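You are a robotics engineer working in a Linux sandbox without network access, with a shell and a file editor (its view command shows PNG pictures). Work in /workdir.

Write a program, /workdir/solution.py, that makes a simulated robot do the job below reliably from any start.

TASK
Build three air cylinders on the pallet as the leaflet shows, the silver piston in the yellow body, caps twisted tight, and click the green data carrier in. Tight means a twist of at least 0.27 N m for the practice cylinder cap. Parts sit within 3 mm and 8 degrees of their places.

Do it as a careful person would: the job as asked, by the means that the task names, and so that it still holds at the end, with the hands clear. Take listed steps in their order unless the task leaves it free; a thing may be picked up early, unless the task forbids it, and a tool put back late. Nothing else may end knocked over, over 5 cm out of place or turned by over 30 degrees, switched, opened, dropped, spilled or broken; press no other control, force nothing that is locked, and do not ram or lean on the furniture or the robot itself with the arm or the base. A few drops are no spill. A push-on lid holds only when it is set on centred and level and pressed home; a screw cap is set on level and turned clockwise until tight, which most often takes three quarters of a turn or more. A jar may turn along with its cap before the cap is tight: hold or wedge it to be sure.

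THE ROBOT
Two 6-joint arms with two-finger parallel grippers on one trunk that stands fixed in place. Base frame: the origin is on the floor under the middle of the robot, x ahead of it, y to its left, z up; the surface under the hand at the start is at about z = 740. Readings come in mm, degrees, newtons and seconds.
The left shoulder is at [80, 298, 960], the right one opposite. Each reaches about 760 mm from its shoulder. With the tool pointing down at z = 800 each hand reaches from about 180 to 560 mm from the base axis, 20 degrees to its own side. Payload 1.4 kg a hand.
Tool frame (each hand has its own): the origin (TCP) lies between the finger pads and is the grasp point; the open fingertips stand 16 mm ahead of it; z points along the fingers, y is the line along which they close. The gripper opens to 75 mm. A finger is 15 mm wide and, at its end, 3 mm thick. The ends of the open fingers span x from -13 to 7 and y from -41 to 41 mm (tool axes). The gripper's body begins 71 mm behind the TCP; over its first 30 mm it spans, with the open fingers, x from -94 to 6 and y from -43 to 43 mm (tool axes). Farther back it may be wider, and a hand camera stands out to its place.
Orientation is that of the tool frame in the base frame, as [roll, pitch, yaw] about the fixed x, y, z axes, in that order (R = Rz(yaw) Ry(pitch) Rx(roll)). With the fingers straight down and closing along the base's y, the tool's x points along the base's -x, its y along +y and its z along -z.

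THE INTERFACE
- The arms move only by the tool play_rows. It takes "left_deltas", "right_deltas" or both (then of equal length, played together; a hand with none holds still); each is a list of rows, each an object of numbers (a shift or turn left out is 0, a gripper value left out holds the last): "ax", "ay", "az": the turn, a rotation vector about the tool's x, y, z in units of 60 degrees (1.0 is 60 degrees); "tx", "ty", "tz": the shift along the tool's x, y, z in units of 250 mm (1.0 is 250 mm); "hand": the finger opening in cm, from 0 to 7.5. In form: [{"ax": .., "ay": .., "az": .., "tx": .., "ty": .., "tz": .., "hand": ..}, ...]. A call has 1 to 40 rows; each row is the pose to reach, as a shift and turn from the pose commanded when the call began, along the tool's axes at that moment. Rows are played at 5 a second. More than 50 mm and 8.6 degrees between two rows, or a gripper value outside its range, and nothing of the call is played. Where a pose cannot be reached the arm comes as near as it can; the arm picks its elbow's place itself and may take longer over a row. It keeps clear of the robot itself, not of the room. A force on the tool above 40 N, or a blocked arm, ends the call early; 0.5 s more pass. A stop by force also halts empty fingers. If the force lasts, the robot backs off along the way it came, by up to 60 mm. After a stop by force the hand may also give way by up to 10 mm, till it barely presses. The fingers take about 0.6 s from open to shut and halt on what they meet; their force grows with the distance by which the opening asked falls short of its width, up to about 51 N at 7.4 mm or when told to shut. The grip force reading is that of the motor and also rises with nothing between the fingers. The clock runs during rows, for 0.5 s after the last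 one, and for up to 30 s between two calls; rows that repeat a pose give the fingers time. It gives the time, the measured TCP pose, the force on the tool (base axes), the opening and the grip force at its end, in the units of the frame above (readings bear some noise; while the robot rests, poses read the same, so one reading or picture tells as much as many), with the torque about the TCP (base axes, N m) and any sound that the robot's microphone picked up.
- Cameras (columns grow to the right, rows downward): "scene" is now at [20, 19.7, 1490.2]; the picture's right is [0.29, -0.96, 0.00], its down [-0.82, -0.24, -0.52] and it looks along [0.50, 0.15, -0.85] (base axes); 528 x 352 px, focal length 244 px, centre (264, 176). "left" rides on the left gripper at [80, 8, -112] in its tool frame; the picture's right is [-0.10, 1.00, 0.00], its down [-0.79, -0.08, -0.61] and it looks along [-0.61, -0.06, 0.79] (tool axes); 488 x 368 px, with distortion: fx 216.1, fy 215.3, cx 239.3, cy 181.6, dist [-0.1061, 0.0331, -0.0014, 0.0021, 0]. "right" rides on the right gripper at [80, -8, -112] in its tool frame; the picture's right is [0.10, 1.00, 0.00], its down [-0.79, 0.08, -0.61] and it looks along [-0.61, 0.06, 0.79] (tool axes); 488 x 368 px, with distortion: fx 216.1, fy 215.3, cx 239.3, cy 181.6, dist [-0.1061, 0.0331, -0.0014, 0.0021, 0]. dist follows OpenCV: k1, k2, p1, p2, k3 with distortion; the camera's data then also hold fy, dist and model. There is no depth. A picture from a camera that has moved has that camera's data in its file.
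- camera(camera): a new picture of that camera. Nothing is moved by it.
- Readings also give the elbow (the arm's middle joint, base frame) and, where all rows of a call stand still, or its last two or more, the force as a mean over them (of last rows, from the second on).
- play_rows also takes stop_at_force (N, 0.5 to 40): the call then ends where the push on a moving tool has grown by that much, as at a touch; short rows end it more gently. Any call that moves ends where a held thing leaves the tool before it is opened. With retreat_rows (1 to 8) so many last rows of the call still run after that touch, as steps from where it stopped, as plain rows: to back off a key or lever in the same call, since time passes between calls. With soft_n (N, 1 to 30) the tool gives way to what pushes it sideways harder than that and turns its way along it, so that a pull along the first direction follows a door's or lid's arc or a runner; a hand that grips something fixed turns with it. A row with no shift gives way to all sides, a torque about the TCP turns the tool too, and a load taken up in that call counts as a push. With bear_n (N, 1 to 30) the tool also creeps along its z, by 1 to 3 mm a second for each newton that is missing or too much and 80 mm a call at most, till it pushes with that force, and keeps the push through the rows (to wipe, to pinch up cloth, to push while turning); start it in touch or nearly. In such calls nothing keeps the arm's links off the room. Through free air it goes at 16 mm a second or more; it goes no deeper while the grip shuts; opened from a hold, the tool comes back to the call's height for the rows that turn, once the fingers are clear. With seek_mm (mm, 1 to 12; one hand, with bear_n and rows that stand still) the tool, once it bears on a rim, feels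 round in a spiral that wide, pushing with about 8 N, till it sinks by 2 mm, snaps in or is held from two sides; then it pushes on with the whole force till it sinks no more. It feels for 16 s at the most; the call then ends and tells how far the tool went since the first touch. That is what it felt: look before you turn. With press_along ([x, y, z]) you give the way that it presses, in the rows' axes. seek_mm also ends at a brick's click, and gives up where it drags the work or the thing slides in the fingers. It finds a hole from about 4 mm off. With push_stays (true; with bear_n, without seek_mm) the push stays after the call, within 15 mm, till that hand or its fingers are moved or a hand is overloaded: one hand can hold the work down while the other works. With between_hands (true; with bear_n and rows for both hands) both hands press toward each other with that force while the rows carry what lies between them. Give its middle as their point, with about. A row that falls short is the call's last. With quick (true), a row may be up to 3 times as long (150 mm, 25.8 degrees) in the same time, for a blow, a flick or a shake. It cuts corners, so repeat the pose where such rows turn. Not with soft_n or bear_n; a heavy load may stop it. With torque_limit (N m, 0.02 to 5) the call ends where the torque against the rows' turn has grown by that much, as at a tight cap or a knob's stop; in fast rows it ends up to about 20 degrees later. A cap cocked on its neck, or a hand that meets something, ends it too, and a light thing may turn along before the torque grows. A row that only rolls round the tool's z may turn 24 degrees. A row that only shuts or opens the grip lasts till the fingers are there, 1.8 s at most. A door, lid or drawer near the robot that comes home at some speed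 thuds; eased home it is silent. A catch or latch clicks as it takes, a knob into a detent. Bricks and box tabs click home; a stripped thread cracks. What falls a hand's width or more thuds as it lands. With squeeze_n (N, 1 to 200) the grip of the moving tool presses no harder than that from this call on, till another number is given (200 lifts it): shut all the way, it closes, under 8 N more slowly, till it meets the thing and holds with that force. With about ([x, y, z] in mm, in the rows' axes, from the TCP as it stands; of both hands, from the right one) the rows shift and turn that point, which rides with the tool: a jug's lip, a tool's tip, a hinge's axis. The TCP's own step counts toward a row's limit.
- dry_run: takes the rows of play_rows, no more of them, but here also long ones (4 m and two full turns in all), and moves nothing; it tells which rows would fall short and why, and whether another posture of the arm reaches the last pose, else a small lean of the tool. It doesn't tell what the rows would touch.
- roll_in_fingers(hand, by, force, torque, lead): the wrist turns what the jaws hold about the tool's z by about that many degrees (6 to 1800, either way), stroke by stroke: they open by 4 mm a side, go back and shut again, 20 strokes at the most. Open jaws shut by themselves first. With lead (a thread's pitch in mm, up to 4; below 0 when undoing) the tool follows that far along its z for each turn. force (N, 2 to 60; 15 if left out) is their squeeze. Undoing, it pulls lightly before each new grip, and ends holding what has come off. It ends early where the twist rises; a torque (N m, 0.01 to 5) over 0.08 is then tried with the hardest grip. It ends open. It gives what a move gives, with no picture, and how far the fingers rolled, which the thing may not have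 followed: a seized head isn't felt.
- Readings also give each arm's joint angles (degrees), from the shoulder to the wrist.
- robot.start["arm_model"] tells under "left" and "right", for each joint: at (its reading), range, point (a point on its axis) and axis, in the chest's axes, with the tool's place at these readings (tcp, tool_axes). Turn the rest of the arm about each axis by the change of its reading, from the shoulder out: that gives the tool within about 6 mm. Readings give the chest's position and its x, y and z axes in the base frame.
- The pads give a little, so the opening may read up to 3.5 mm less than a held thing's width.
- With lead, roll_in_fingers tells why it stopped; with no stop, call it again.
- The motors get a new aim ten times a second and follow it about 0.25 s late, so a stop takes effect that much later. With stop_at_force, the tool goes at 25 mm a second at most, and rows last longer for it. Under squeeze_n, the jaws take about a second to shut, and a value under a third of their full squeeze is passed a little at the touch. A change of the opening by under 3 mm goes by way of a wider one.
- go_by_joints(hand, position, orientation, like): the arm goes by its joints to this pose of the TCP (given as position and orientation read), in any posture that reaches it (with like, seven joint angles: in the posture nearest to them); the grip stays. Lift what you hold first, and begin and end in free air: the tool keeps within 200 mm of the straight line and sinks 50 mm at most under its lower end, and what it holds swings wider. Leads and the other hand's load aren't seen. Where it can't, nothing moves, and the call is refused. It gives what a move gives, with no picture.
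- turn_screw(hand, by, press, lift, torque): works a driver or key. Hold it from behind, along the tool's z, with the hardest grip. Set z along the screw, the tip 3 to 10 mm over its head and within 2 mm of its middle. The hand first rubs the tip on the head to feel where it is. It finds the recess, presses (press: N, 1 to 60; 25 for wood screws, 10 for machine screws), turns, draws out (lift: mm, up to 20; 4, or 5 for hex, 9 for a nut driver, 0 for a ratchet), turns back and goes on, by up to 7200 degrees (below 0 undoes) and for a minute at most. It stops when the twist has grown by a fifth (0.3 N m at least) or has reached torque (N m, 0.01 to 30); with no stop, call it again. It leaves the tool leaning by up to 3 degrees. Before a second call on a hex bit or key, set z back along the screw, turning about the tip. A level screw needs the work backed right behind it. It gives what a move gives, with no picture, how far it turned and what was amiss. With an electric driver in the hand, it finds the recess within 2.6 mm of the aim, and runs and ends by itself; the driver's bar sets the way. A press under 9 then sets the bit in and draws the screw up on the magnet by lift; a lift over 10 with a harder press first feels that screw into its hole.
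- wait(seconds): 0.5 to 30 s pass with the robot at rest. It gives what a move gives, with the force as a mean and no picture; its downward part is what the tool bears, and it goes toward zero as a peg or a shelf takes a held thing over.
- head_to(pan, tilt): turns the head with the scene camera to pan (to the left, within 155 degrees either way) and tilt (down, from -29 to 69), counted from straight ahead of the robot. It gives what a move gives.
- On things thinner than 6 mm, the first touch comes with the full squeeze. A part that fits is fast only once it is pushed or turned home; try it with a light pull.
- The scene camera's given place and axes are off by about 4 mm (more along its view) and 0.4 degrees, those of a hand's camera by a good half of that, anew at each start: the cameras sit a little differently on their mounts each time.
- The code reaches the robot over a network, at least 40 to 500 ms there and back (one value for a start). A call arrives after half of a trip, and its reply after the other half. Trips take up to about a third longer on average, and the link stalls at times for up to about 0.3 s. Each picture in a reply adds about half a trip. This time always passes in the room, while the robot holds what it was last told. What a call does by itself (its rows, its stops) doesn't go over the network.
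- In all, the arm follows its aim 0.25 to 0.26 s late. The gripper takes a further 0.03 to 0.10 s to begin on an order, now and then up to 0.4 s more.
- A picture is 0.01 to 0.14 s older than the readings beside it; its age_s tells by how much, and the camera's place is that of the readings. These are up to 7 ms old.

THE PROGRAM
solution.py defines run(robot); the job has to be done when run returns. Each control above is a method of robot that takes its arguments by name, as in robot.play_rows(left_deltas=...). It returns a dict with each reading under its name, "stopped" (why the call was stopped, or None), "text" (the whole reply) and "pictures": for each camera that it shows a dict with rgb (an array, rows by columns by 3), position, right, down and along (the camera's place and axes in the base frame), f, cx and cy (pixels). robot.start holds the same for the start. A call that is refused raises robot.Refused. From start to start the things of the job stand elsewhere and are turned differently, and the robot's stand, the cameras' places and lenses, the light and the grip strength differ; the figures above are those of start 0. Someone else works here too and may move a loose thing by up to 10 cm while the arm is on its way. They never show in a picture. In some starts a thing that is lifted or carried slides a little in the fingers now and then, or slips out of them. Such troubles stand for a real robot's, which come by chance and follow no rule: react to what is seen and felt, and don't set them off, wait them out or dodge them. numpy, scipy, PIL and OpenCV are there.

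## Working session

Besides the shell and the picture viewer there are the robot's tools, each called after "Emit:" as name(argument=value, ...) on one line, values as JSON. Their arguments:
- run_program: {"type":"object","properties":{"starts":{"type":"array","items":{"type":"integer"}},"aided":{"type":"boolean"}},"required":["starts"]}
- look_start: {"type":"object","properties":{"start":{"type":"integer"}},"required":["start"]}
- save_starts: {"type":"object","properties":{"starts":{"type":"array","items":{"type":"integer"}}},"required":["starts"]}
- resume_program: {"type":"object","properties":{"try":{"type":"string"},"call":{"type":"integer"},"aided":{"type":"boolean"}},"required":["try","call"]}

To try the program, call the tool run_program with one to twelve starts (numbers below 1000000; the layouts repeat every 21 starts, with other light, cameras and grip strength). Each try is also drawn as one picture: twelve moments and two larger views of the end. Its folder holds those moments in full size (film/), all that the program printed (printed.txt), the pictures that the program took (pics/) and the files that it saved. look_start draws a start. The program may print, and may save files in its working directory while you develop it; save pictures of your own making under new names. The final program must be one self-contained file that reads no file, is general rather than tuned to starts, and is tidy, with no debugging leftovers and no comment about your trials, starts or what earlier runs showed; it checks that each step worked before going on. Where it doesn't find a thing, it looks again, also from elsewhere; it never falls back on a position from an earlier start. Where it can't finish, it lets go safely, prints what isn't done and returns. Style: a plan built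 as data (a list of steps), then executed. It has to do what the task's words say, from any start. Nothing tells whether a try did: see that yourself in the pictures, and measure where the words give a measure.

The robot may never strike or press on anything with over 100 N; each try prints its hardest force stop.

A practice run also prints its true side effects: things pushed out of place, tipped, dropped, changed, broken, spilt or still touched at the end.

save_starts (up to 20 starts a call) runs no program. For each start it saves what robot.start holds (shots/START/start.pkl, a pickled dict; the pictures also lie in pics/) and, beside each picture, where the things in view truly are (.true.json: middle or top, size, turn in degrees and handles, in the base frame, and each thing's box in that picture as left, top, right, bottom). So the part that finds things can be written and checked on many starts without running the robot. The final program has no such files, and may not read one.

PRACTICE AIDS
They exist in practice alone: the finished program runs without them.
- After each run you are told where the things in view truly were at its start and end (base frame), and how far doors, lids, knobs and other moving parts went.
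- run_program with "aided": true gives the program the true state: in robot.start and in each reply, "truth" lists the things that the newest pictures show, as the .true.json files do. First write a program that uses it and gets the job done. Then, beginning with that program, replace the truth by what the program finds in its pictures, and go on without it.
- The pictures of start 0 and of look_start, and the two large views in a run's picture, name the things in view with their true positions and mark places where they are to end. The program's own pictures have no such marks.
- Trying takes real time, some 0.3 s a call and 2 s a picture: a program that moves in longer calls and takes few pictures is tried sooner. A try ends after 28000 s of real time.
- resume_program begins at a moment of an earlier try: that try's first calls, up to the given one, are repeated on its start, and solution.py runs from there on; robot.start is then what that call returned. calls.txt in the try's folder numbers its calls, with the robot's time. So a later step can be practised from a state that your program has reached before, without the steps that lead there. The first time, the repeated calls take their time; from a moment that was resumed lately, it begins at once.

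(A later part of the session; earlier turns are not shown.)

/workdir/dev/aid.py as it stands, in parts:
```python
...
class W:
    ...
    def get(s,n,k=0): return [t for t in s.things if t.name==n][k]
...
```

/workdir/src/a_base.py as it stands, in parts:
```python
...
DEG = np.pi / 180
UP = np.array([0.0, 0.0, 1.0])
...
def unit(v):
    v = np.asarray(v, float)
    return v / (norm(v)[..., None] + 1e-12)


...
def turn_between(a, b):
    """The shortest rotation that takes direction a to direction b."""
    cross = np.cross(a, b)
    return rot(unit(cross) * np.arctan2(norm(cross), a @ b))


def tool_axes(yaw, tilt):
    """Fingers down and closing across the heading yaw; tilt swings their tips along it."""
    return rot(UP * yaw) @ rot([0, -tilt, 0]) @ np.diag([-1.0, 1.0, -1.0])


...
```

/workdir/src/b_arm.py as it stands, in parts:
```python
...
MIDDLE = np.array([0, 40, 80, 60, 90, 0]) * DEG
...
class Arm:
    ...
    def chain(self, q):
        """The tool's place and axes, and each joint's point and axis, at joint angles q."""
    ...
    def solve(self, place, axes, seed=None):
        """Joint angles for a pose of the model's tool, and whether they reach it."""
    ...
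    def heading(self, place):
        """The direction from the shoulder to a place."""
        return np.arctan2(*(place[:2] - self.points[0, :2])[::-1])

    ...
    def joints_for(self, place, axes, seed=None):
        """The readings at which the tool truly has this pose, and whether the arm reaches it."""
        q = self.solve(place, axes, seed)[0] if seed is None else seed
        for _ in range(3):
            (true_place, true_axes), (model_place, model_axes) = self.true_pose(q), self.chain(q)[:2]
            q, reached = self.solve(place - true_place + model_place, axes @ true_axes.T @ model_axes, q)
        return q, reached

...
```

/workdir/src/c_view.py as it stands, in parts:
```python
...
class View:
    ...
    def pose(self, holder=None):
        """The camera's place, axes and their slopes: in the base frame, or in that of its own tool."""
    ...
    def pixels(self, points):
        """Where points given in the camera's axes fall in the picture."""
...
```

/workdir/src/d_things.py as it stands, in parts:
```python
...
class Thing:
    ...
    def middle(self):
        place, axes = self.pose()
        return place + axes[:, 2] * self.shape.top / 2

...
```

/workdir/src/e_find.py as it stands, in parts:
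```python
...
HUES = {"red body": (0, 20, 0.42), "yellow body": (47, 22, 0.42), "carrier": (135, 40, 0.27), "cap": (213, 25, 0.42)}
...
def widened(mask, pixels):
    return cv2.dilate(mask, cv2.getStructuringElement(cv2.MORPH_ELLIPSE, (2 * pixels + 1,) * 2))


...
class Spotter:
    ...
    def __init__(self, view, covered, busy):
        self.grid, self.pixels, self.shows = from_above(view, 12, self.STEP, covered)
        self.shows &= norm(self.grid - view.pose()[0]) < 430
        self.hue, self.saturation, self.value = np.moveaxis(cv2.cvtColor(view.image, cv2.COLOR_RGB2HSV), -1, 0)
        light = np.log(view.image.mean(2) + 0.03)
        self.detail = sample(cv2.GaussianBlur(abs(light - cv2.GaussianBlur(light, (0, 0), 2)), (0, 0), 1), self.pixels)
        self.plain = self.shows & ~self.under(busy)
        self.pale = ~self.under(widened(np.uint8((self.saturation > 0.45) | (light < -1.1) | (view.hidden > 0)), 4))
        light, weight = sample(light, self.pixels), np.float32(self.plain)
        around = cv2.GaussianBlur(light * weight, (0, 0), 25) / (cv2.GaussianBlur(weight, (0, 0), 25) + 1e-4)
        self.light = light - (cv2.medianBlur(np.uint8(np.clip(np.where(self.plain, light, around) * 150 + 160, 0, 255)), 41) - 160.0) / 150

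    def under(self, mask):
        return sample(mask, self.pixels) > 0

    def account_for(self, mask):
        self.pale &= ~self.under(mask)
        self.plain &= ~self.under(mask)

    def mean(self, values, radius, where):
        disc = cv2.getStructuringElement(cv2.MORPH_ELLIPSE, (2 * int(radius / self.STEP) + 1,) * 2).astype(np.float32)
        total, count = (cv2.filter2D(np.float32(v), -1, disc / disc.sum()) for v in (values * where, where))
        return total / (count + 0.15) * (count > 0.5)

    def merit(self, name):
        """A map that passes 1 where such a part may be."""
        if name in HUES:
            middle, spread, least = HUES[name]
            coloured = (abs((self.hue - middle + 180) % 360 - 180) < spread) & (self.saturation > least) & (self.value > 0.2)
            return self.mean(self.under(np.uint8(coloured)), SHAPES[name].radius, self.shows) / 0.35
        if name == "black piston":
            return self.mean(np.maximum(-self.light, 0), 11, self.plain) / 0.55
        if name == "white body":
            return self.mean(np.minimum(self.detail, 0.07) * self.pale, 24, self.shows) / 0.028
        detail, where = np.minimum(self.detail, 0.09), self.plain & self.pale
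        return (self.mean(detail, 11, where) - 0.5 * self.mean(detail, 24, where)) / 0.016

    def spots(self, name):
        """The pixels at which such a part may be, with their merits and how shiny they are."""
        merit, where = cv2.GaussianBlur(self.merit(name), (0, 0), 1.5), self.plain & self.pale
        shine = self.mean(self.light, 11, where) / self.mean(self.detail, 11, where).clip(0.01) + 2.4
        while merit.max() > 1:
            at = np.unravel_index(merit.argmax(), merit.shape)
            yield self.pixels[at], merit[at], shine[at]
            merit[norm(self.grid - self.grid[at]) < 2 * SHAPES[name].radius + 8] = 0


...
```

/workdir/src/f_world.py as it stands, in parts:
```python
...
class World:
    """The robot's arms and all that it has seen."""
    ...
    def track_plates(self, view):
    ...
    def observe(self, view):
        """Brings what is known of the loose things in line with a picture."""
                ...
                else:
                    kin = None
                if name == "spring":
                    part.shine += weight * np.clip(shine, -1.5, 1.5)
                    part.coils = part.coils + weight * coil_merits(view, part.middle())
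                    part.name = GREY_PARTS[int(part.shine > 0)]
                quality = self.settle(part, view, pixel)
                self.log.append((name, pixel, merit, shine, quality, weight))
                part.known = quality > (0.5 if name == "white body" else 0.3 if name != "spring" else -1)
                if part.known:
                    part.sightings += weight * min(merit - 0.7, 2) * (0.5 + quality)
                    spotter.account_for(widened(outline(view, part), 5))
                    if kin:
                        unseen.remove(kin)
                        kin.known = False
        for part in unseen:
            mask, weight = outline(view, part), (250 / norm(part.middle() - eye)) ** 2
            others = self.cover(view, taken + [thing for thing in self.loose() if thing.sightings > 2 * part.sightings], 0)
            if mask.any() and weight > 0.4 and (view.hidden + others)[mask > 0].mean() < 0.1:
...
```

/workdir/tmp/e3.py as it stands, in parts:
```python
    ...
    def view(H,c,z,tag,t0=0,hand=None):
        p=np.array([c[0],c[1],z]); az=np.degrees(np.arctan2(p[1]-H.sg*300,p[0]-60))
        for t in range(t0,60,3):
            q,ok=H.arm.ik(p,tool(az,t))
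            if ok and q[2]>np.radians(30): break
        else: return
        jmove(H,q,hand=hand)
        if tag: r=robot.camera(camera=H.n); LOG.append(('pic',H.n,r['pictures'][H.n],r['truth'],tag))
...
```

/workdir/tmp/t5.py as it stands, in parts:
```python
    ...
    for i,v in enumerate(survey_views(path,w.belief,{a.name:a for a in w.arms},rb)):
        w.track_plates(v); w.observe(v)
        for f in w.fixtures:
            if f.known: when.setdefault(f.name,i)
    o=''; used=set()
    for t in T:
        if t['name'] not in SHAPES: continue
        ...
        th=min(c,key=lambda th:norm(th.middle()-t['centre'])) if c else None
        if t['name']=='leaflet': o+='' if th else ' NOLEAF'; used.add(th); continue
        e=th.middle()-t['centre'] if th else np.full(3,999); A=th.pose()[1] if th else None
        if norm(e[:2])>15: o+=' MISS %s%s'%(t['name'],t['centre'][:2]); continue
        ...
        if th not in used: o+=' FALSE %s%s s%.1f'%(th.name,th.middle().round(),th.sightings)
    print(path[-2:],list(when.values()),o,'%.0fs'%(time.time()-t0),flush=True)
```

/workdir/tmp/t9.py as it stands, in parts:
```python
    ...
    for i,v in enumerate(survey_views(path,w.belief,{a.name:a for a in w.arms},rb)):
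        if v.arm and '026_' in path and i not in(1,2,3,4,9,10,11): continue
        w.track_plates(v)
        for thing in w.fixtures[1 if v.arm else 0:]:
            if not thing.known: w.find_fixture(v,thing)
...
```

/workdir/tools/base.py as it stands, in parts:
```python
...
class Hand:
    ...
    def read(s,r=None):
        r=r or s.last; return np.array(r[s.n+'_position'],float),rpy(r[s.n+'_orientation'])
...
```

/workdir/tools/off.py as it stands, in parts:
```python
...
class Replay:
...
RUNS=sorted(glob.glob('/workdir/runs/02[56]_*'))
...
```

View /workdir/tmp/a.png

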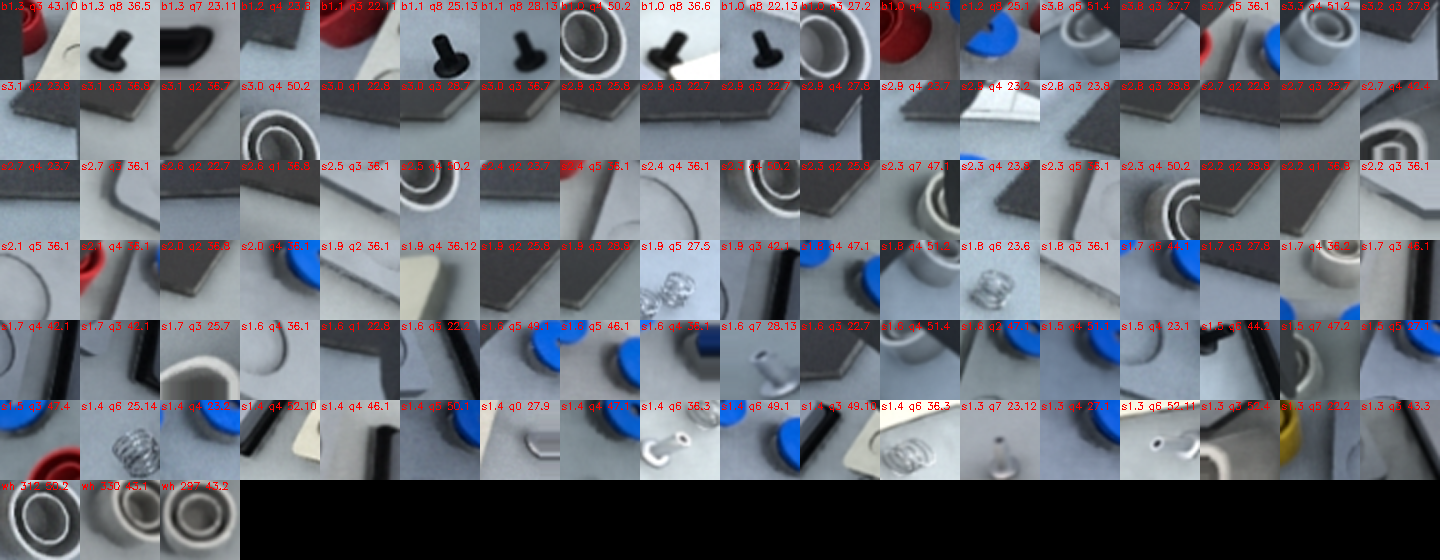

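```bash
cd /workdir; python - <<'E'
s=open('src/e_find.py').read()
s=s.replace("""        self.pale = ~self.under(widened(np.uint8((self.saturation > 0.45) | (light < -1.1) | (view.hidden > 0)), 4))
""","""        self.grey = ~self.under(widened(np.uint8((self.saturation > 0.45) & (self.value > 0.2) | (view.hidden > 0)), 4))
        self.pale = self.grey & ~self.under(widened(np.uint8(light < -1.1), 4))
""")
s=s.replace("""        self.pale &= ~self.under(mask)
        self.plain &= ~self.under(mask)
""","""        free = ~self.under(mask)
        self.shows, self.plain, self.grey = self.shows & free, self.plain & free, self.grey & free
""")
s=s.replace("np.minimum(self.detail, 0.07) * self.pale, 24, self.shows) / 0.028","np.minimum(self.detail, 0.07) * self.grey, 24, self.shows) / 0.031")
s=s.replace("self.mean(detail, 24, where)) / 0.016","self.mean(detail, 24, where)) / 0.023")
s=s.replace("""            yield self.pixels[at], merit[at], shine[at]
""","""            if self.shows[at]:
                yield self.pixels[at], merit[at], shine[at]
""")
open('src/e_find.py','w').write(s)
s=open('src/f_world.py').read()
s=s.replace("""quality > (0.5 if name == "white body" else 0.3 if name != "spring" else -1)""","""quality > (0.35 if name in HUES else 0.45 if name == "spring" else 0.55)""")
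s=s.replace("weight * min(merit - 0.7, 2) * (0.5 + quality)","weight * min(merit, 2) * quality ** 2 * 1.5")
open('src/f_world.py','w').write(s)
s=open('tmp/t5.py').read()
s=s.replace("        w.track_plates(v); w.observe(v)\n","        if v.arm and '026_' in path and i not in(1,2,3,4,9,10,11): continue\n        w.track_plates(v); w.observe(v)\n")
s=s.replace("    o=''; used=set()\n","    o=''; used=set(); off=(w.pallet.pose()[0]-[t for t in T if t['name']=='pallet'][0]['centre'])*[1,1,0]; low=9\n")
s=s.replace("e=th.middle()-t['centre'] if th","e=th.middle()-t['centre']-off if th").replace("        used.add(th)\n        if isinstance","        used.add(th); low=min(low,th.sightings or 9)\n        if isinstance").replace("o,'%.0fs'","o,'low %.1f'%low,'%.0fs'")
open('tmp/t5.py','w').write(s)
E
export OPENBLAS_NUM_THREADS=1; time (python tmp/t5.py 22 23 25 27 28 36 42 43 > tmp/o1.txt 2>&1 & python tmp/t5.py 44 45 46 47 48 49 50 51 52 > tmp/o2.txt 2>&1; wait); cat tmp/o1.txt tmp/o2.txt | cut -c1-420
```

```text
22 [0, 0, 0, 1]  FALSE white body[560. 458. 755.] s0.6 FALSE white body[461.  48. 791.] s0.9 FALSE silver piston[632. 148. 754.] s0.2 low 1.2 28s
23 [0, 0, 0, 1]  MISS silver piston[662.0, -337.0] FALSE spring[ 637. -323.  764.] s0.3 FALSE spring[726. 601. 750.] s0.3 FALSE spring[724. 580. 750.] s0.5 FALSE black piston[ 430. -113.  754.] s0.8 low 0.5 32s
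25 [0, 0, 0, 1]  MISS spring[388.0, 175.0] FALSE cap[568. 377. 768.] s1.2 FALSE silver piston[391. 172. 754.] s3.4 low 3.6 32s
27 [0, 0, 0, 1]  FALSE silver piston[581. 397. 768.] s0.3 low 1.3 27s
28 [0, 0, 0, 1]  low 1.2 23s
36 [0, 0, 0, 2]  FALSE cap[577. 316. 746.] s0.9 FALSE cap[579. 397. 746.] s0.2 FALSE white body[642. 352. 755.] s0.2 FALSE silver piston[559. 329. 754.] s0.3 FALSE silver piston[560. 330. 754.] s0.4 FALSE spring[568. 311. 750.] s0.2 FALSE spring[568. 325. 750.] s0.1 low 1.4 32s
42 [0, 0, 0, 1]  MISS red body[558.0, 531.0] MISS spring[374.0, 209.0] MISS silver piston[608.0, 6.0] FALSE silver piston[369. 212. 754.] s2.7 low 0.7 13s
43 [0, 0, 0, 1]  MISS red body[577.0, -66.0] MISS black piston[637.0, 79.0] MISS black piston[626.0, 144.0] MISS cap[615.0, 379.0] MISS cap[621.0, 303.0] MISS cap[627.0, 228.0] MISS carrier[496.0, -90.0] FALSE white body[550. 463. 755.] s0.3 low 1.8 13s
44 [0, 0, 0, 1]  MISS red body[623.0, 42.0] MISS spring[613.0, -68.0] MISS cap[571.0, 292.0] MISS silver piston[662.0, -337.0] FALSE silver piston[485.  93. 754.] s0.2 FALSE white body[400. 403. 755.] s0.3 FALSE silver piston[548. 369. 768.] s0.2 low 1.2 13s
45 [0, 0, 0, 1]  MISS red body[570.0, 502.0] MISS silver piston[635.0, -163.0] MISS spring[370.0, -15.0] MISS white body[658.0, 376.0] FALSE silver piston[367. -10. 754.] s2.0 low 0.8 13s
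46 [0, 0, 0, 1]  MISS red body[646.0, 397.0] MISS spring[388.0, 175.0] MISS black piston[598.0, 28.0] MISS cap[579.0, 457.0] FALSE spring[582. 318. 764.] s0.2 FALSE silver piston[384. 181. 754.] s2.6 low 0.5 13s
47 [0, 0, 0, 0]  MISS spring[614.0, -134.0] MISS silver piston[601.0, -212.0] MISS spring[608.0, 8.0] MISS black piston[639.0, -222.0] OFF spring[-6. -8.  0.] FALSE spring[443. 465. 750.] s0.2 FALSE spring[ 617. -224.  750.] s0.3 low 0.9 16s
48 [0, 0, 0, 1]  POSTURE spring[430.0, -99.0] MISS yellow body[616.0, 495.0] MISS cap[602.0, 411.0] MISS cap[602.0, 259.0] MISS carrier[674.0, -214.0] low 0.6 13s
49 [0, 0, 0, 1]  MISS black piston[616.0, 50.0] MISS yellow body[648.0, 431.0] MISS silver piston[515.0, 69.0] MISS white body[595.0, 528.0] FALSE spring[547. 356. 764.] s0.2 low 0.7 14s
50 [0, 0, 0, 1]  MISS red body[649.0, 341.0] MISS spring[617.0, 19.0] low 1.3 14s
51 [0, 0, 0, 1]  MISS red body[650.0, 338.0] MISS silver piston[632.0, -158.0] MISS spring[612.0, -195.0] MISS white body[597.0, 163.0] MISS black piston[612.0, -57.0] OFF cap[-9.  3.  0.] POSTURE spring[577.0, -284.0] FALSE silver piston[616. 177. 754.] s0.2 FALSE silver piston[553. 328. 768.] s0.2 FALSE spring[588. 182. 750.] s0.1 FALSE black piston[401. -73. 754.] s0.3 FALSE spring[ 628. -168.  750.] s0.8 low 0.8 
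52 [0, 0, 0, 1]  MISS black piston[609.0, -192.0] MISS cap[558.0, 495.0] MISS carrier[615.0, 110.0] low 1.8 14s
real	3m19.899s
user	5m24.725s
sys	0m1.598s
```

```bash
cd /workdir; cat dev/e9.py; echo ------; cat dev/e10.py; echo ------; cat dev/e14.py; echo -----; cat dev/e15.py; grep -h -o "stopped in row.*" runs/*/printed.txt runs/*/calls.txt | sed 's/[0-9]\+/N/g' | cut -c1-200 | sort | uniq -c | sort -rn | head
```

```text
def run(robot):
    B=Belief(); a=Arm(robot,B,'left'); S=np.array([520,300,880.]); hd=a.heading(S)
    q=a.solve(S,tool_axes(hd,10*DEG))[0]; print(q/DEG); a.follow([q])
    def gbj(aim):
        p,R=a.chain(aim)[:2]; r=robot.go_by_joints(hand='left',position=p.tolist(),orientation=Rotation.from_matrix(R).as_euler('xyz',degrees=True).tolist()); a.aim=aim; a.take(r)
    def F():
        r=robot.wait(seconds=1.5); a.take(r); return np.r_[a.force[0],a.force[2],np.array(r['left_joint angles'])[[1,3,4]]]
    d=np.array([0,.5,-1,.5,0,0])*DEG; e=np.eye(6)*DEG
    q=a.q; a.play([q]); print('before sync',F()); gbj(q); print('synced',F())
    def series(tag,moves):
        o=[]
        for m in moves: a.play(m); o.append(F())
        print(tag); print(np.array(o).T)
    series('zero',[[q]]*6)
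    series('stair',[[q+k*.15*d] for k in (1,2,3,4,3,2,1,0,-1,-2,-3,-4,-3,-2,-1,0)])
    series('j2 pulse',[[q+s*1.2*e[1],q] for s in (1,1,1,-1,-1,-1,1,-1)])
    series('j5 pulse',[[q+s*.7*e[4],q] for s in (1,1,1,-1,-1,-1)])
    series('j4 pulse',[[q+s*.9*e[3],q] for s in (1,1,1,-1,-1,-1)])
    series('j2 stair',[[q+k*.3*e[1]] for k in (1,2,3,2,1,0,-1,-2,-3,-2,-1,0)])
------
def run(robot):
    w=W(robot); a=w.arms['left']; pal=w.get('pallet')
    def seat(x,y,z): p,A=pal.pose(); return p+A@[x,y,z]
    x=max((-75,75),key=lambda x:norm(seat(x,14,0)[:2]-(60,300)))
    wb=w.get('white body'); base=lambda:seat(x,14.3,22)
    t=max(w.tilt_for(a,base()+UP*50,45*DEG,45),w.tilt_for(a,wb.pose()[0]+UP*50)); print('tilt',t/DEG,base())
    w.pick(a,wb,14,t,68); w.put(a,wb,base,6,7,62)
    base=lambda:wb.pose()[0]
    cap=min([x for x in w.things if x.name=='cap'],key=lambda x:x.pose()[0][1])
    t2=max(t,w.tilt_for(a,cap.pose()[0]+UP*50)); w.pick(a,cap,5,t2,62,squeeze=30)
    w.put(a,cap,lambda:base()+UP*23,7,4,62,[wb]); th=cap; del cap.t
    def twist(by,press,n,side=0):
        c=th.pose()[0]+UP*10; o,f=a.true_pose(a.q); q=a.q; load=np.r_[-side*np.sin(a.heading(c)),side*np.cos(a.heading(c)),-press*.8,0,0,0]
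        lj=lambda q:carried(a.jacobian(q)[2],f@[0,0,15]).T@load/STIFFNESS
        a.play([q+a.pulling(0)+lj(q)*k for k in(.4,.7,1,1)]); print('press',press,side,a.force,a.reply['stopped'])
        for k in range(1,n+1):
            path=[]; load[2]-=.8*(press-a.force[2])
            for j in (1,2,3):
                R=rot(-UP*by*(k-1+j/3)*DEG); q0=q; q,ok=a.joints_for(c+R@(o-c),R@f,q)
                way=np.sign(q-q0)*(abs(q-q0)>.02*DEG); path.append(q+a.pulling(way)+lj(q))
            r=a.play(path+path[-1:]); rr=robot.camera(camera='left'); w.truth=rr['truth']
            T={t['name'][-4:]:t for t in w.truth if norm(np.array(t['centre'])[:2]-c[:2])<9}
            fr=np.linalg.solve(a.jacobian(a.q)[2].T,(a.aim-a.q-a.pulling(way))*STIFFNESS)
            print(k*by,ok,way.astype(int),'F',a.force,'Mz',r['left_moment'][2],'net',fr[:3].round(0),(fr[5]/1000).round(2),'body',T['body']['yaw'],'rel',(T[' cap']['yaw']-T['body']['yaw'])%360,T['body']['tilt'],r['stopped'],said(r))
            if r['stopped']: break
    for press,side in ((20,0),(34,0),(33,8)):
        w.pick(a,cap,8.5,t,62,squeeze=200,yawoff=40*DEG,lift=False,near=True)
        twist(10 if press>20 else 15,press,8 if press>20 else 4,side)
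        a.follow([a.q]*2); a.grip(60); th.hand_to(None); th.put(base()+UP*23,np.eye(3),[1,1,.3,0,0,0]); o,f=a.true_pose(a.q); a.go(o+UP*18,f,step=10)
    dc=w.get('carrier'); base=lambda:seat(0,-38.3,22)
    w.pick(a,dc,10,0,40); w.above(a,dc,base,6); foot=dc.local_pose()[0]
    a.sink(foot,dc.pose()[0][2]-base()[2]-3,load=np.zeros(6)); w.state(a,'in',dc,base())
    for k in range(6):
        a.play([a.aim+a.dip(foot)[0]*3]*3); w.state(a,'push',dc,base())
    w.look(a); print(w.tr(dc)); a.follow([a.q]*2); a.grip(35); dc.hand_to(None); o,f=a.true_pose(a.q); a.go(o+UP*30,f,step=10); w.look(a,[dc],'end'); print(w.tr(dc))
------
def run(robot):
    w=W(robot); a=w.arms['left']; pal=w.get('pallet')
    def seat(x,y,z): p,A=pal.pose(); return p+A@[x,y,z]
    x=min((-75,75),key=lambda x:norm(seat(x,14,0)[:2]-(60,300)))
    wb=w.get('white body'); base=lambda:seat(x,14.3,22)
    t=max(w.tilt_for(a,base()+UP*50,45*DEG,45),w.tilt_for(a,wb.pose()[0]+UP*50)); print('tilt',t/DEG,base())
    t=0; w.travel(a,wb.pose()[0]+UP*80,tool_axes(0,0)); w.look(a,[wb]); w.look(a,[wb])
    base=lambda:wb.pose()[0]
    cap=min([x for x in w.things if x.name=='cap'],key=lambda x:x.pose()[0][1])
    t2=max(t,w.tilt_for(a,cap.pose()[0]+UP*50)); w.pick(a,cap,5,t2,62,squeeze=30)
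    w.put(a,cap,lambda:base()+UP*23,7,4,62,[wb]); th=cap; del cap.t
    tip=np.array([0,0,15.])
    def twist(bys,press,side,pics=True):
        f=a.true_pose(a.q)[1]; pt=th.local_pose()[0]+th.local_pose()[1][:,2]*10 if th.holder else tip
        def here(): o,g=a.true_pose(a.q); return o+g@pt
        c=here(); out=unit((c-a.points[0])*[1,1,0]); load=np.r_[out*side-UP*press,0,0,0]
        lj=lambda q:carried(a.jacobian(q)[2],a.chain(q)[1]@pt).T@load/STIFFNESS
        q=a.q
        if press: a.play([q+a.pulling(0)+lj(q)*k for k in(.3,.6,.85,.85)]); print('press',press,side,a.force,a.reply['stopped'])
        ang=0
        for by in bys:
            path=[]
            if press: c[2]=here()[2]
            g=rot(-UP*ang*DEG)@f; q=a.joints_for(c-g@pt,g,q)[0]
            for j in (1,2,3):
                g=rot(-UP*(ang+by*j/3)*DEG)@f; q0=q; q,ok=a.joints_for(c-g@pt,g,q)
                way=np.sign(q-q0)*(abs(q-q0)>.01*DEG); lead=a.pulling(way)+lj(q); lead[1]=min(lead[1],9.3*DEG); path.append(q+lead)
            ang+=by; r=a.play(path+path[-1:]); o=''
            if pics:
                w.truth=robot.camera(camera='left')['truth']; T={t['name'][-4:]:t for t in w.truth if norm(np.array(t['centre'])[:2]-c[:2])<19}
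                o='body %d rel %d at %s tilt %d'%(T['body']['yaw'],(T[' cap']['yaw']-T['body']['yaw'])%360,T['body']['centre'][:2],T['body']['tilt'])
            print(ang,''.join('-0+'[int(v)+1] for v in way),'F %.0f %.0f %.0f'%(a.force@out,a.force@np.cross(UP,out),a.force[2]),'Mz',r['left_moment'][2],'lead',((a.aim-a.q)/DEG).round(1),o,said(r)[-1:])
            if r['stopped']: a.jump(a.q); break
    w.pick(a,cap,8.5,t,62,squeeze=200,yawoff=30*DEG,lift=False,near=True); twist([35,31],20,0)
    a.follow([a.q]*2); w.look(a,[]); p,A=cap.pose(); wb.put(p-A[:,2]*23,A,[.3]*3+[0]*3); wb.hand_to(a); del wb.t
    o,f=a.true_pose(a.q); a.go(o+UP*120,f,step=15); w.look(a,[cap]); b=w.arms['right']
    P=np.array([400,40,960.]); FL=tool_axes(-90*DEG,90*DEG); FR=tool_axes(90*DEG,90*DEG)
    q,ok=a.joints_for(P,FL); print(ok,q/DEG); a.follow([q]); w.look(a,[cap],'left')
    p,A=cap.local_pose()[:2]; wb.put(p-A[:,2]*23,A,[.5]*3+[.01]*3)
    tipb=np.array([0,0,17.])
    def goal(d): p,A=wb.pose(); return p+A[:,2]*d-FR@tipb
    q,ok=b.joints_for(goal(-60),FR); print(ok,q/DEG); b.follow([q]); w.things=[wb,cap]
    for d in (-35,-15): w.look(b,[wb],'right'); b.go(goal(d),FR,step=10)
    w.look(b,[wb],'right'); b.go(goal(-8),FR,step=5); w.look(b,[wb],'right'); b.go(goal(15),FR,step=5); b.grip(0,200); print('w',b.width,a.width)
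    ax=wb.pose()[1][:,2]; c=wb.pose()[0]; home={h:h.true_pose(h.q) for h in(a,b)}; cur={a:0,b:0}
    def turn(angs,n=3):
        rows={}
        for h,ang in zip((a,b),angs):
            o,f=home[h]; o0,f0=h.chain(h.aim)[:2]; rows[h.name+'_deltas']=R_=[]; q=h.q
            for g in list(np.linspace(cur[h],ang,n+1)[1:])+[ang]:
                R=rot(-ax*g*DEG); q=h.joints_for(c+R@(o-c),R@f,q)[0]; pl,fx=h.chain(q+h.pulling(0))[:2]
                R_.append(dict(zip(('tx','ty','tz','ax','ay','az'),np.r_[f0.T@(pl-o0)/250,turn_of(f0.T@fx)/60/DEG].tolist())))
            h.aim=q+h.pulling(0); cur[h]=ang
        r=robot.play_rows(**rows); a.take(r); b.take(r)
        m=np.mean([[np.array(x[h+'_moment'])@ax for h in('left','right')] for x in [r]+[robot.wait(seconds=.5) for k in range(3)]],0)
        got=[-turn_of(h.true_pose(h.q)[1]@home[h][1].T)@ax/DEG for h in(a,b)]
        print(angs,'got %.1f %.1f rel %.1f'%(*got,got[0]-got[1]),'M',m.round(3),'lead6',[round((h.aim-h.q)[5]/DEG,1) for h in(a,b)],said(r)[-1:])
    for d in (0,20,30,40,52):
        for angs in ((d/2,-d/2),(d/2+10,-d/2+10),(d/2,-d/2),(d/2-10,-d/2-10)): turn(angs)
    for d in (60,70): turn((d/2-10,-d/2-10))
-----
def run(robot):
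    w=W(robot); a=w.arms['left']; pal=w.get('pallet')
    def seat(x,y,z): p,A=pal.pose(); return p+A@[x,y,z]
    x=max((-75,75),key=lambda x:norm(seat(x,14,0)[:2]-(60,300)))
    wb=w.get('white body'); base=lambda:seat(x,14.3,22)
    t=max(w.tilt_for(a,base()+UP*50,30*DEG,35),w.tilt_for(a,wb.pose()[0]+UP*50)); print('tilt',t/DEG,base())
    w.travel(a,wb.pose()[0]+UP*80,tool_axes(0,t)); w.look(a,[wb]); w.look(a,[wb]); w.B.loosen(wb,[5,5,0,0,0,0]); w.look(a,[wb])
    w.pick(a,wb,14,t,68); w.put(a,wb,base,6,7,62)
    base=lambda:wb.pose()[0]
    cap=max([x for x in w.things if x.name=='cap'],key=lambda x:x.pose()[0][1])
    t2=max(t,w.tilt_for(a,cap.pose()[0]+UP*50)); w.pick(a,cap,5,t2,62,squeeze=30)
    w.put(a,cap,lambda:base()+UP*23,7,4,62,[wb]); th=cap; del cap.t
    def rel(c):
        w.truth=robot.camera(camera='left')['truth']; T={t['name'][-4:]:t for t in w.truth if norm(np.array(t['centre'])[:2]-c[:2])<19}
        return 'body %d rel %d at %s tilt %d pal %s'%(T['body']['yaw'],(T[' cap']['yaw']-T['body']['yaw'])%360,T['body']['centre'],T['body']['tilt'],[t['centre'][:2] for t in w.truth if 'pallet' in t['name']])
    def twist(by,press,side,pace=6,end=0,**opt):
        f=a.true_pose(a.q)[1]; pt=th.local_pose()[0]+th.local_pose()[1][:,2]*10
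        o,g=a.true_pose(a.q); c=o+g@pt; out=unit((c-a.points[0])*[1,1,0]); load=np.r_[out*side-UP*press,0,0,0]
        wind=1/(1+w.B[a.name,'joints'].reshape(4,6)[3])
        lj=lambda q:carried(a.jacobian(q)[2],a.chain(q)[1]@pt).T@load/STIFFNESS*wind
        q=a.q; path=[q+a.pulling(0)+lj(q)*k for k in(.3,.6,.85)]; n=int(by/pace)
        for j in range(1,n+1):
            g=rot(-UP*by*j/n*DEG)@f; q0=q; q,ok=a.joints_for(c-g@pt,g,q)
            way=np.sign(q-q0)*(abs(q-q0)>.01*DEG); lead=a.pulling(way)+lj(q)
            F=np.linalg.solve(a.jacobian(q)[2].T,lead/wind*STIFFNESS)[:3]
            if j in(1,n//2,n): print('  ',j,ok,''.join('-0+'[int(v)+1] for v in way),'pred',F.round(0),'lead',(lead/DEG).round(1))
            path.append(q+lead)
        path+=[path[-1]]+[q+a.pulling(0)+lj(q)*end]*2
        r=a.play(path,**opt)
        print(by,press,'F %.0f %.0f %.0f'%(a.force@out,a.force@np.cross(UP,out),a.force[2]),'Mz',r['left_moment'][2],'lead',((a.aim-a.q)/DEG).round(1),'turned %.0f'%(turn_of(a.true_pose()[1]@f.T)[2]/DEG),said(r))
        print(rel(c))
        if r['stopped']: a.jump(a.q)
    print(rel(base()))
    for yo,by,press,side,opt in ((30,60,14,0,{}),(30,30,33,3,{'torque_limit':.27}),(30,42,36,3,{}),(30,30,36,3,{'torque_limit':.27})):
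        w.pick(a,cap,8.5,t,62,squeeze=200,yawoff=yo*DEG,lift=False,near=True)
        twist(by,press,side,**opt)
        a.follow([a.q]*2); a.grip(60); th.hand_to(None); th.put(base()+UP*23,np.eye(3),[1,1,.3,0,0,0]); o,f=a.true_pose(a.q); a.go(o+UP*18,f,step=10)
      4 stopped in row N (left hand): the arm was blocked (hand on something outside); the commanded pose is now the measured one']
      3 stopped in row N (left hand): the arm was blocked; the commanded pose is now the measured one']
      1 stopped in row N (left hand): the force on the tool changed by as much as was asked; the commanded pose now lies on the row's line, as far along as the tool got
      1 stopped in row N (left hand): the arm was blocked; the commanded pose is now the measured one ['stops so far: N', 'stopped in row N (left hand): the arm was blocked; the commanded pose is now the meas
      1 stopped in row N (left hand): the arm was blocked (hand on something outside); the commanded pose is now the measured one ['stops so far: N', 'stopped in row N (left hand): the arm was blocked (hand o
```

```bash
cd /workdir; grep -h "w.put\|w.pick" dev/e1[1-3].py dev/e[5-8].py | cut -c1-220; python - <<'E'
import pickle,glob
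for f in sorted(glob.glob('runs/0[12]*/log.pkl')):
    L=pickle.load(open(f,'rb'))
    r=[r for n,k,r in L if isinstance(r,dict) and 'snap' in r.get('text','')]
    if r: print(f,[(k,v) for k,v in r[0].items() if k not in('text','pictures','truth') and not k.startswith(('left','right','chest'))]); print([l for l in r[0]['text'].split('\n') if 'snap' in l]); break
p=L[0][2]['pictures']['left']; print({k:v for k,v in p.items() if k!='rgb'})
E
cat > tmp/t12.py <<'E'
exec(open('/workdir/tools/off.py').read())
rb=Replay(RUNS[0]); w=World(rb); L,R=w.arms
t=time.time()
for k in range(20): q,ok=L.solve(np.array([500,200,770.]),tool_axes(.5,.3))
print((time.time()-t)/20); t=time.time()
for k in range(20): q,ok=L.solve(np.array([700,200,770.]),tool_axes(.5,.3))
print((time.time()-t)/20); t=time.time()
for k in range(20): q,ok=L.joints_for(np.array([500,200,770.]),tool_axes(.5,.3))
print((time.time()-t)/20)
for M in (np.array([360,0,890.]),np.array([380,0,880.])):
  for tilt in (75,85):
    for back in (100,60,12):
        ax=tool_axes(R.heading(M),tilt*DEG); q,ok=R.solve(M+8*UP-back*unit(ax[:,2]*[1,1,0]),ax); print(M,tilt,back,ok,(q/DEG).round())
  for tilt,yo in ((0,55),(0,-60),(30,0),(0,0)):
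    q,ok=L.solve(M+UP*(48+20),tool_axes(L.heading(M)+yo*DEG,tilt*DEG)); print('  A',tilt,yo,ok,(q/DEG).round())
for r in (260,290,320,350,400):
    print(r,[t for t in range(-45,60,5) if L.solve(np.array([60+r,300,765.]),tool_axes(0,t*DEG))[1]])
print(L.chain(MIDDLE)[2].round(),L.chain(MIDDLE)[0].round())
E
python tmp/t12.py
```

```text
    w.pick(a,wb,14,t,68); w.put(a,wb,base,6,7,62)
    t2=max(t,w.tilt_for(a,cap.pose()[0]+UP*50)); w.pick(a,cap,5,t2,62,squeeze=30)
    w.put(a,cap,lambda:base()+UP*23,7,4,62,[wb]); th=cap; del cap.t
        w.pick(a,cap,8.5,t,62,squeeze=200,yawoff=30*DEG,lift=False,near=True)
    t2=max(t,w.tilt_for(a,cap.pose()[0]+UP*50)); w.pick(a,cap,5,t2,62,squeeze=30)
    w.put(a,cap,lambda:base()+UP*23,7,4,62,[wb]); th=cap; del cap.t
        w.pick(a,cap,8.5,t,62,squeeze=200,yawoff=(30 if press==20 else -2)*DEG,lift=False,near=True)
    w.pick(a,wb,14,t,68); put(wb,base,4,9,62)
    t=max(t,w.tilt_for(a,cap.pose()[0]+UP*50)); w.pick(a,cap,9.5,t,62,squeeze=200)
runs/018_start0/log.pkl [('stopped', None), ('time', 279.9), ('head pan, tilt', [8.0, 59.9]), ('heard', 'snap'), ('stops so far', 2)]
['heard: snap']
{'position': array([ 199.5,  289.5, 1074. ]), 'right': array([0.1065, 0.9942, 0.0191]), 'down': array([ 0.7779, -0.0953,  0.6213]), 'along': array([ 0.6194, -0.0514, -0.7834]), 'f': 216.1, 'cx': 239.3, 'cy': 181.6, 'fy': 215.3, 'dist': array([-0.1061,  0.0331, -0.0014,  0.0021,  0.    ]), 'model': 'radial', 'age_s': 0.018}
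0.0015114784240722657
0.010972976684570312
0.007504570484161377
[360.   0. 890.] 75 100 True [ 45. -10. 173. -58.  90.   0.]
[360.   0. 890.] 75 60 True [ 45.   1. 165. -60.  90.   0.]
[360.   0. 890.] 75 12 True [ 45.  10. 154. -58.  90.   0.]
[360.   0. 890.] 85 100 False [ 45.  14. 175. -88.  90.   0.]
[360.   0. 890.] 85 60 False [ 45.  17. 170. -88.  90.   0.]
[360.   0. 890.] 85 12 True [ 45.  21. 158. -84.  90.   0.]
  A 0 55 True [40. 44. 49. 87. 90. 50.]
  A 0 -60 True [ 50.  43.  51.  86.  90. -55.]
  A 30 0 True [45. 16. 94. 40. 90.  0.]
  A 0 0 False [45. 52. 34. 88. 90.  0.]
[380.   0. 880.] 75 100 True [ 43.  -1. 171. -65.  90.   0.]
[380.   0. 880.] 75 60 True [ 43.   7. 162. -64.  90.   0.]
[380.   0. 880.] 75 12 True [ 43.  15. 151. -61.  90.   0.]
[380.   0. 880.] 85 100 False [ 43.  21. 175. -88.  90.   0.]
[380.   0. 880.] 85 60 False [ 43.  22. 166. -88.  90.   0.]
[380.   0. 880.] 85 12 True [ 43.  25. 155. -86.  90.   0.]
  A 0 55 False [39. 49. 42. 88. 90. 51.]
  A 0 -60 True [ 48.  48.  45.  88.  90. -55.]
  A 30 0 True [43. 19. 92. 39. 90.  0.]
  A 0 0 False [43. 59. 23. 88. 90.  0.]
260 [-45, -40, -35, -30, -25, -20, -15, -10, -5, 0, 5, 10, 15, 20, 25, 30, 35, 40, 45]
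290 [-40, -35, -30, -25, -20, -15, -10, -5, 0, 5, 10, 15, 20, 25, 30, 35, 40, 45, 50, 55]
320 [-35, -30, -25, -20, -15, -10, -5, 0, 5, 10, 15, 20, 25, 30, 35, 40, 45, 50, 55]
350 [-30, -25, -20, -15, -10, -5, 0, 5, 10, 15, 20, 25, 30, 35, 40, 45, 50, 55]
400 [-20, -15, -10, -5, 0, 5, 10, 15, 20, 25, 30, 35, 40, 45, 50, 55]
[[  60.  300.  919.]
 [  80.  300.  960.]
 [ 250.  300. 1162.]
 [ 492.  300. 1092.]
 [ 531.  300. 1018.]
 [ 492.  300.  982.]] [448. 300. 851.]
```

```bash
cd /workdir; cat > tmp/t12.py <<'E'
exec(open('/workdir/tools/off.py').read())
rb=Replay(RUNS[0]); w=World(rb); L,R=w.arms
def margin(a,q,ok): return (min(np.min(q-a.limits[:,0]),np.min(a.limits[:,1]-q),q[2]-30*DEG)/DEG) if ok else -1
res=[]
for x in (350,370,390):
 for y in (10,40,70):
  for z in (835,855):
   for lb,la in ((12,8),(16,12),(20,15)):
    M=np.array([x,y,z*1.]); hA,hB=L.heading(M),R.heading(M); d=lambda h:np.array([np.cos(h),np.sin(h),0])
    F=turn_between(UP,unit(UP+np.tan(lb*DEG)*d(hB)-np.tan(la*DEG)*d(hA))); c=F[:,2]; ms=[]
    ax=F@tool_axes(hB,90*DEG); low=min((M+8*c-b*ax[:,2]+ax@[111,s,-117])[2] for b in (75,12) for s in(-37,37))
    for back in (75,12): ms.append(margin(R,*R.solve(M+8*c-back*ax[:,2],ax)))
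    for tilt,yo,up in ((0,55,25),(0,-60,0),(0,0,25),(35,0,0),(35,0,40)):
        ax=F@tool_axes(hB-90*DEG+yo*DEG,tilt*DEG); ms.append(margin(L,*L.solve(M+c*(32+up)-17*ax[:,2],ax)))
    res.append((round(min(ms)),x,y,z,lb,la,round(low),np.round(ms)))
for r in sorted(res,key=lambda r:-r[0])[:16]: print(r)
E
python tmp/t12.py
```

```text
(26, 390, 70, 855, 20, 15, 791, array([26., 34., 29., 37., 28., 41., 46.]))
(25, 390, 70, 835, 20, 15, 771, array([25., 29., 34., 41., 32., 39., 43.]))
(24, 370, 70, 855, 20, 15, 793, array([24., 34., 33., 40., 31., 36., 41.]))
(23, 370, 70, 835, 20, 15, 773, array([23., 29., 37., 44., 36., 34., 38.]))
(23, 390, 70, 855, 16, 12, 782, array([23., 26., 27., 34., 25., 44., 49.]))
(21, 350, 70, 855, 20, 15, 795, array([21., 34., 36., 42., 34., 31., 36.]))
(21, 370, 70, 855, 16, 12, 784, array([21., 26., 30., 36., 28., 39., 44.]))
(21, 390, 40, 855, 20, 15, 791, array([21., 32., 28., 36., 27., 45., 49.]))
(20, 350, 70, 835, 20, 15, 775, array([20., 29., 40., 46., 38., 29., 33.]))
(20, 390, 40, 835, 20, 15, 771, array([20., 27., 32., 40., 31., 43., 46.]))
(19, 370, 40, 855, 20, 15, 793, array([19., 32., 32., 39., 30., 40., 44.]))
(18, 350, 70, 835, 16, 12, 766, array([18., 21., 37., 43., 35., 32., 36.]))
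(18, 350, 70, 855, 16, 12, 786, array([18., 26., 33., 39., 31., 35., 40.]))
(18, 370, 40, 835, 20, 15, 773, array([18., 27., 36., 43., 35., 38., 41.]))
(18, 390, 40, 855, 16, 12, 782, array([18., 24., 25., 33., 23., 48., 52.]))
(17, 350, 40, 855, 20, 15, 796, array([17., 29., 35., 41., 34., 35., 39.]))
```

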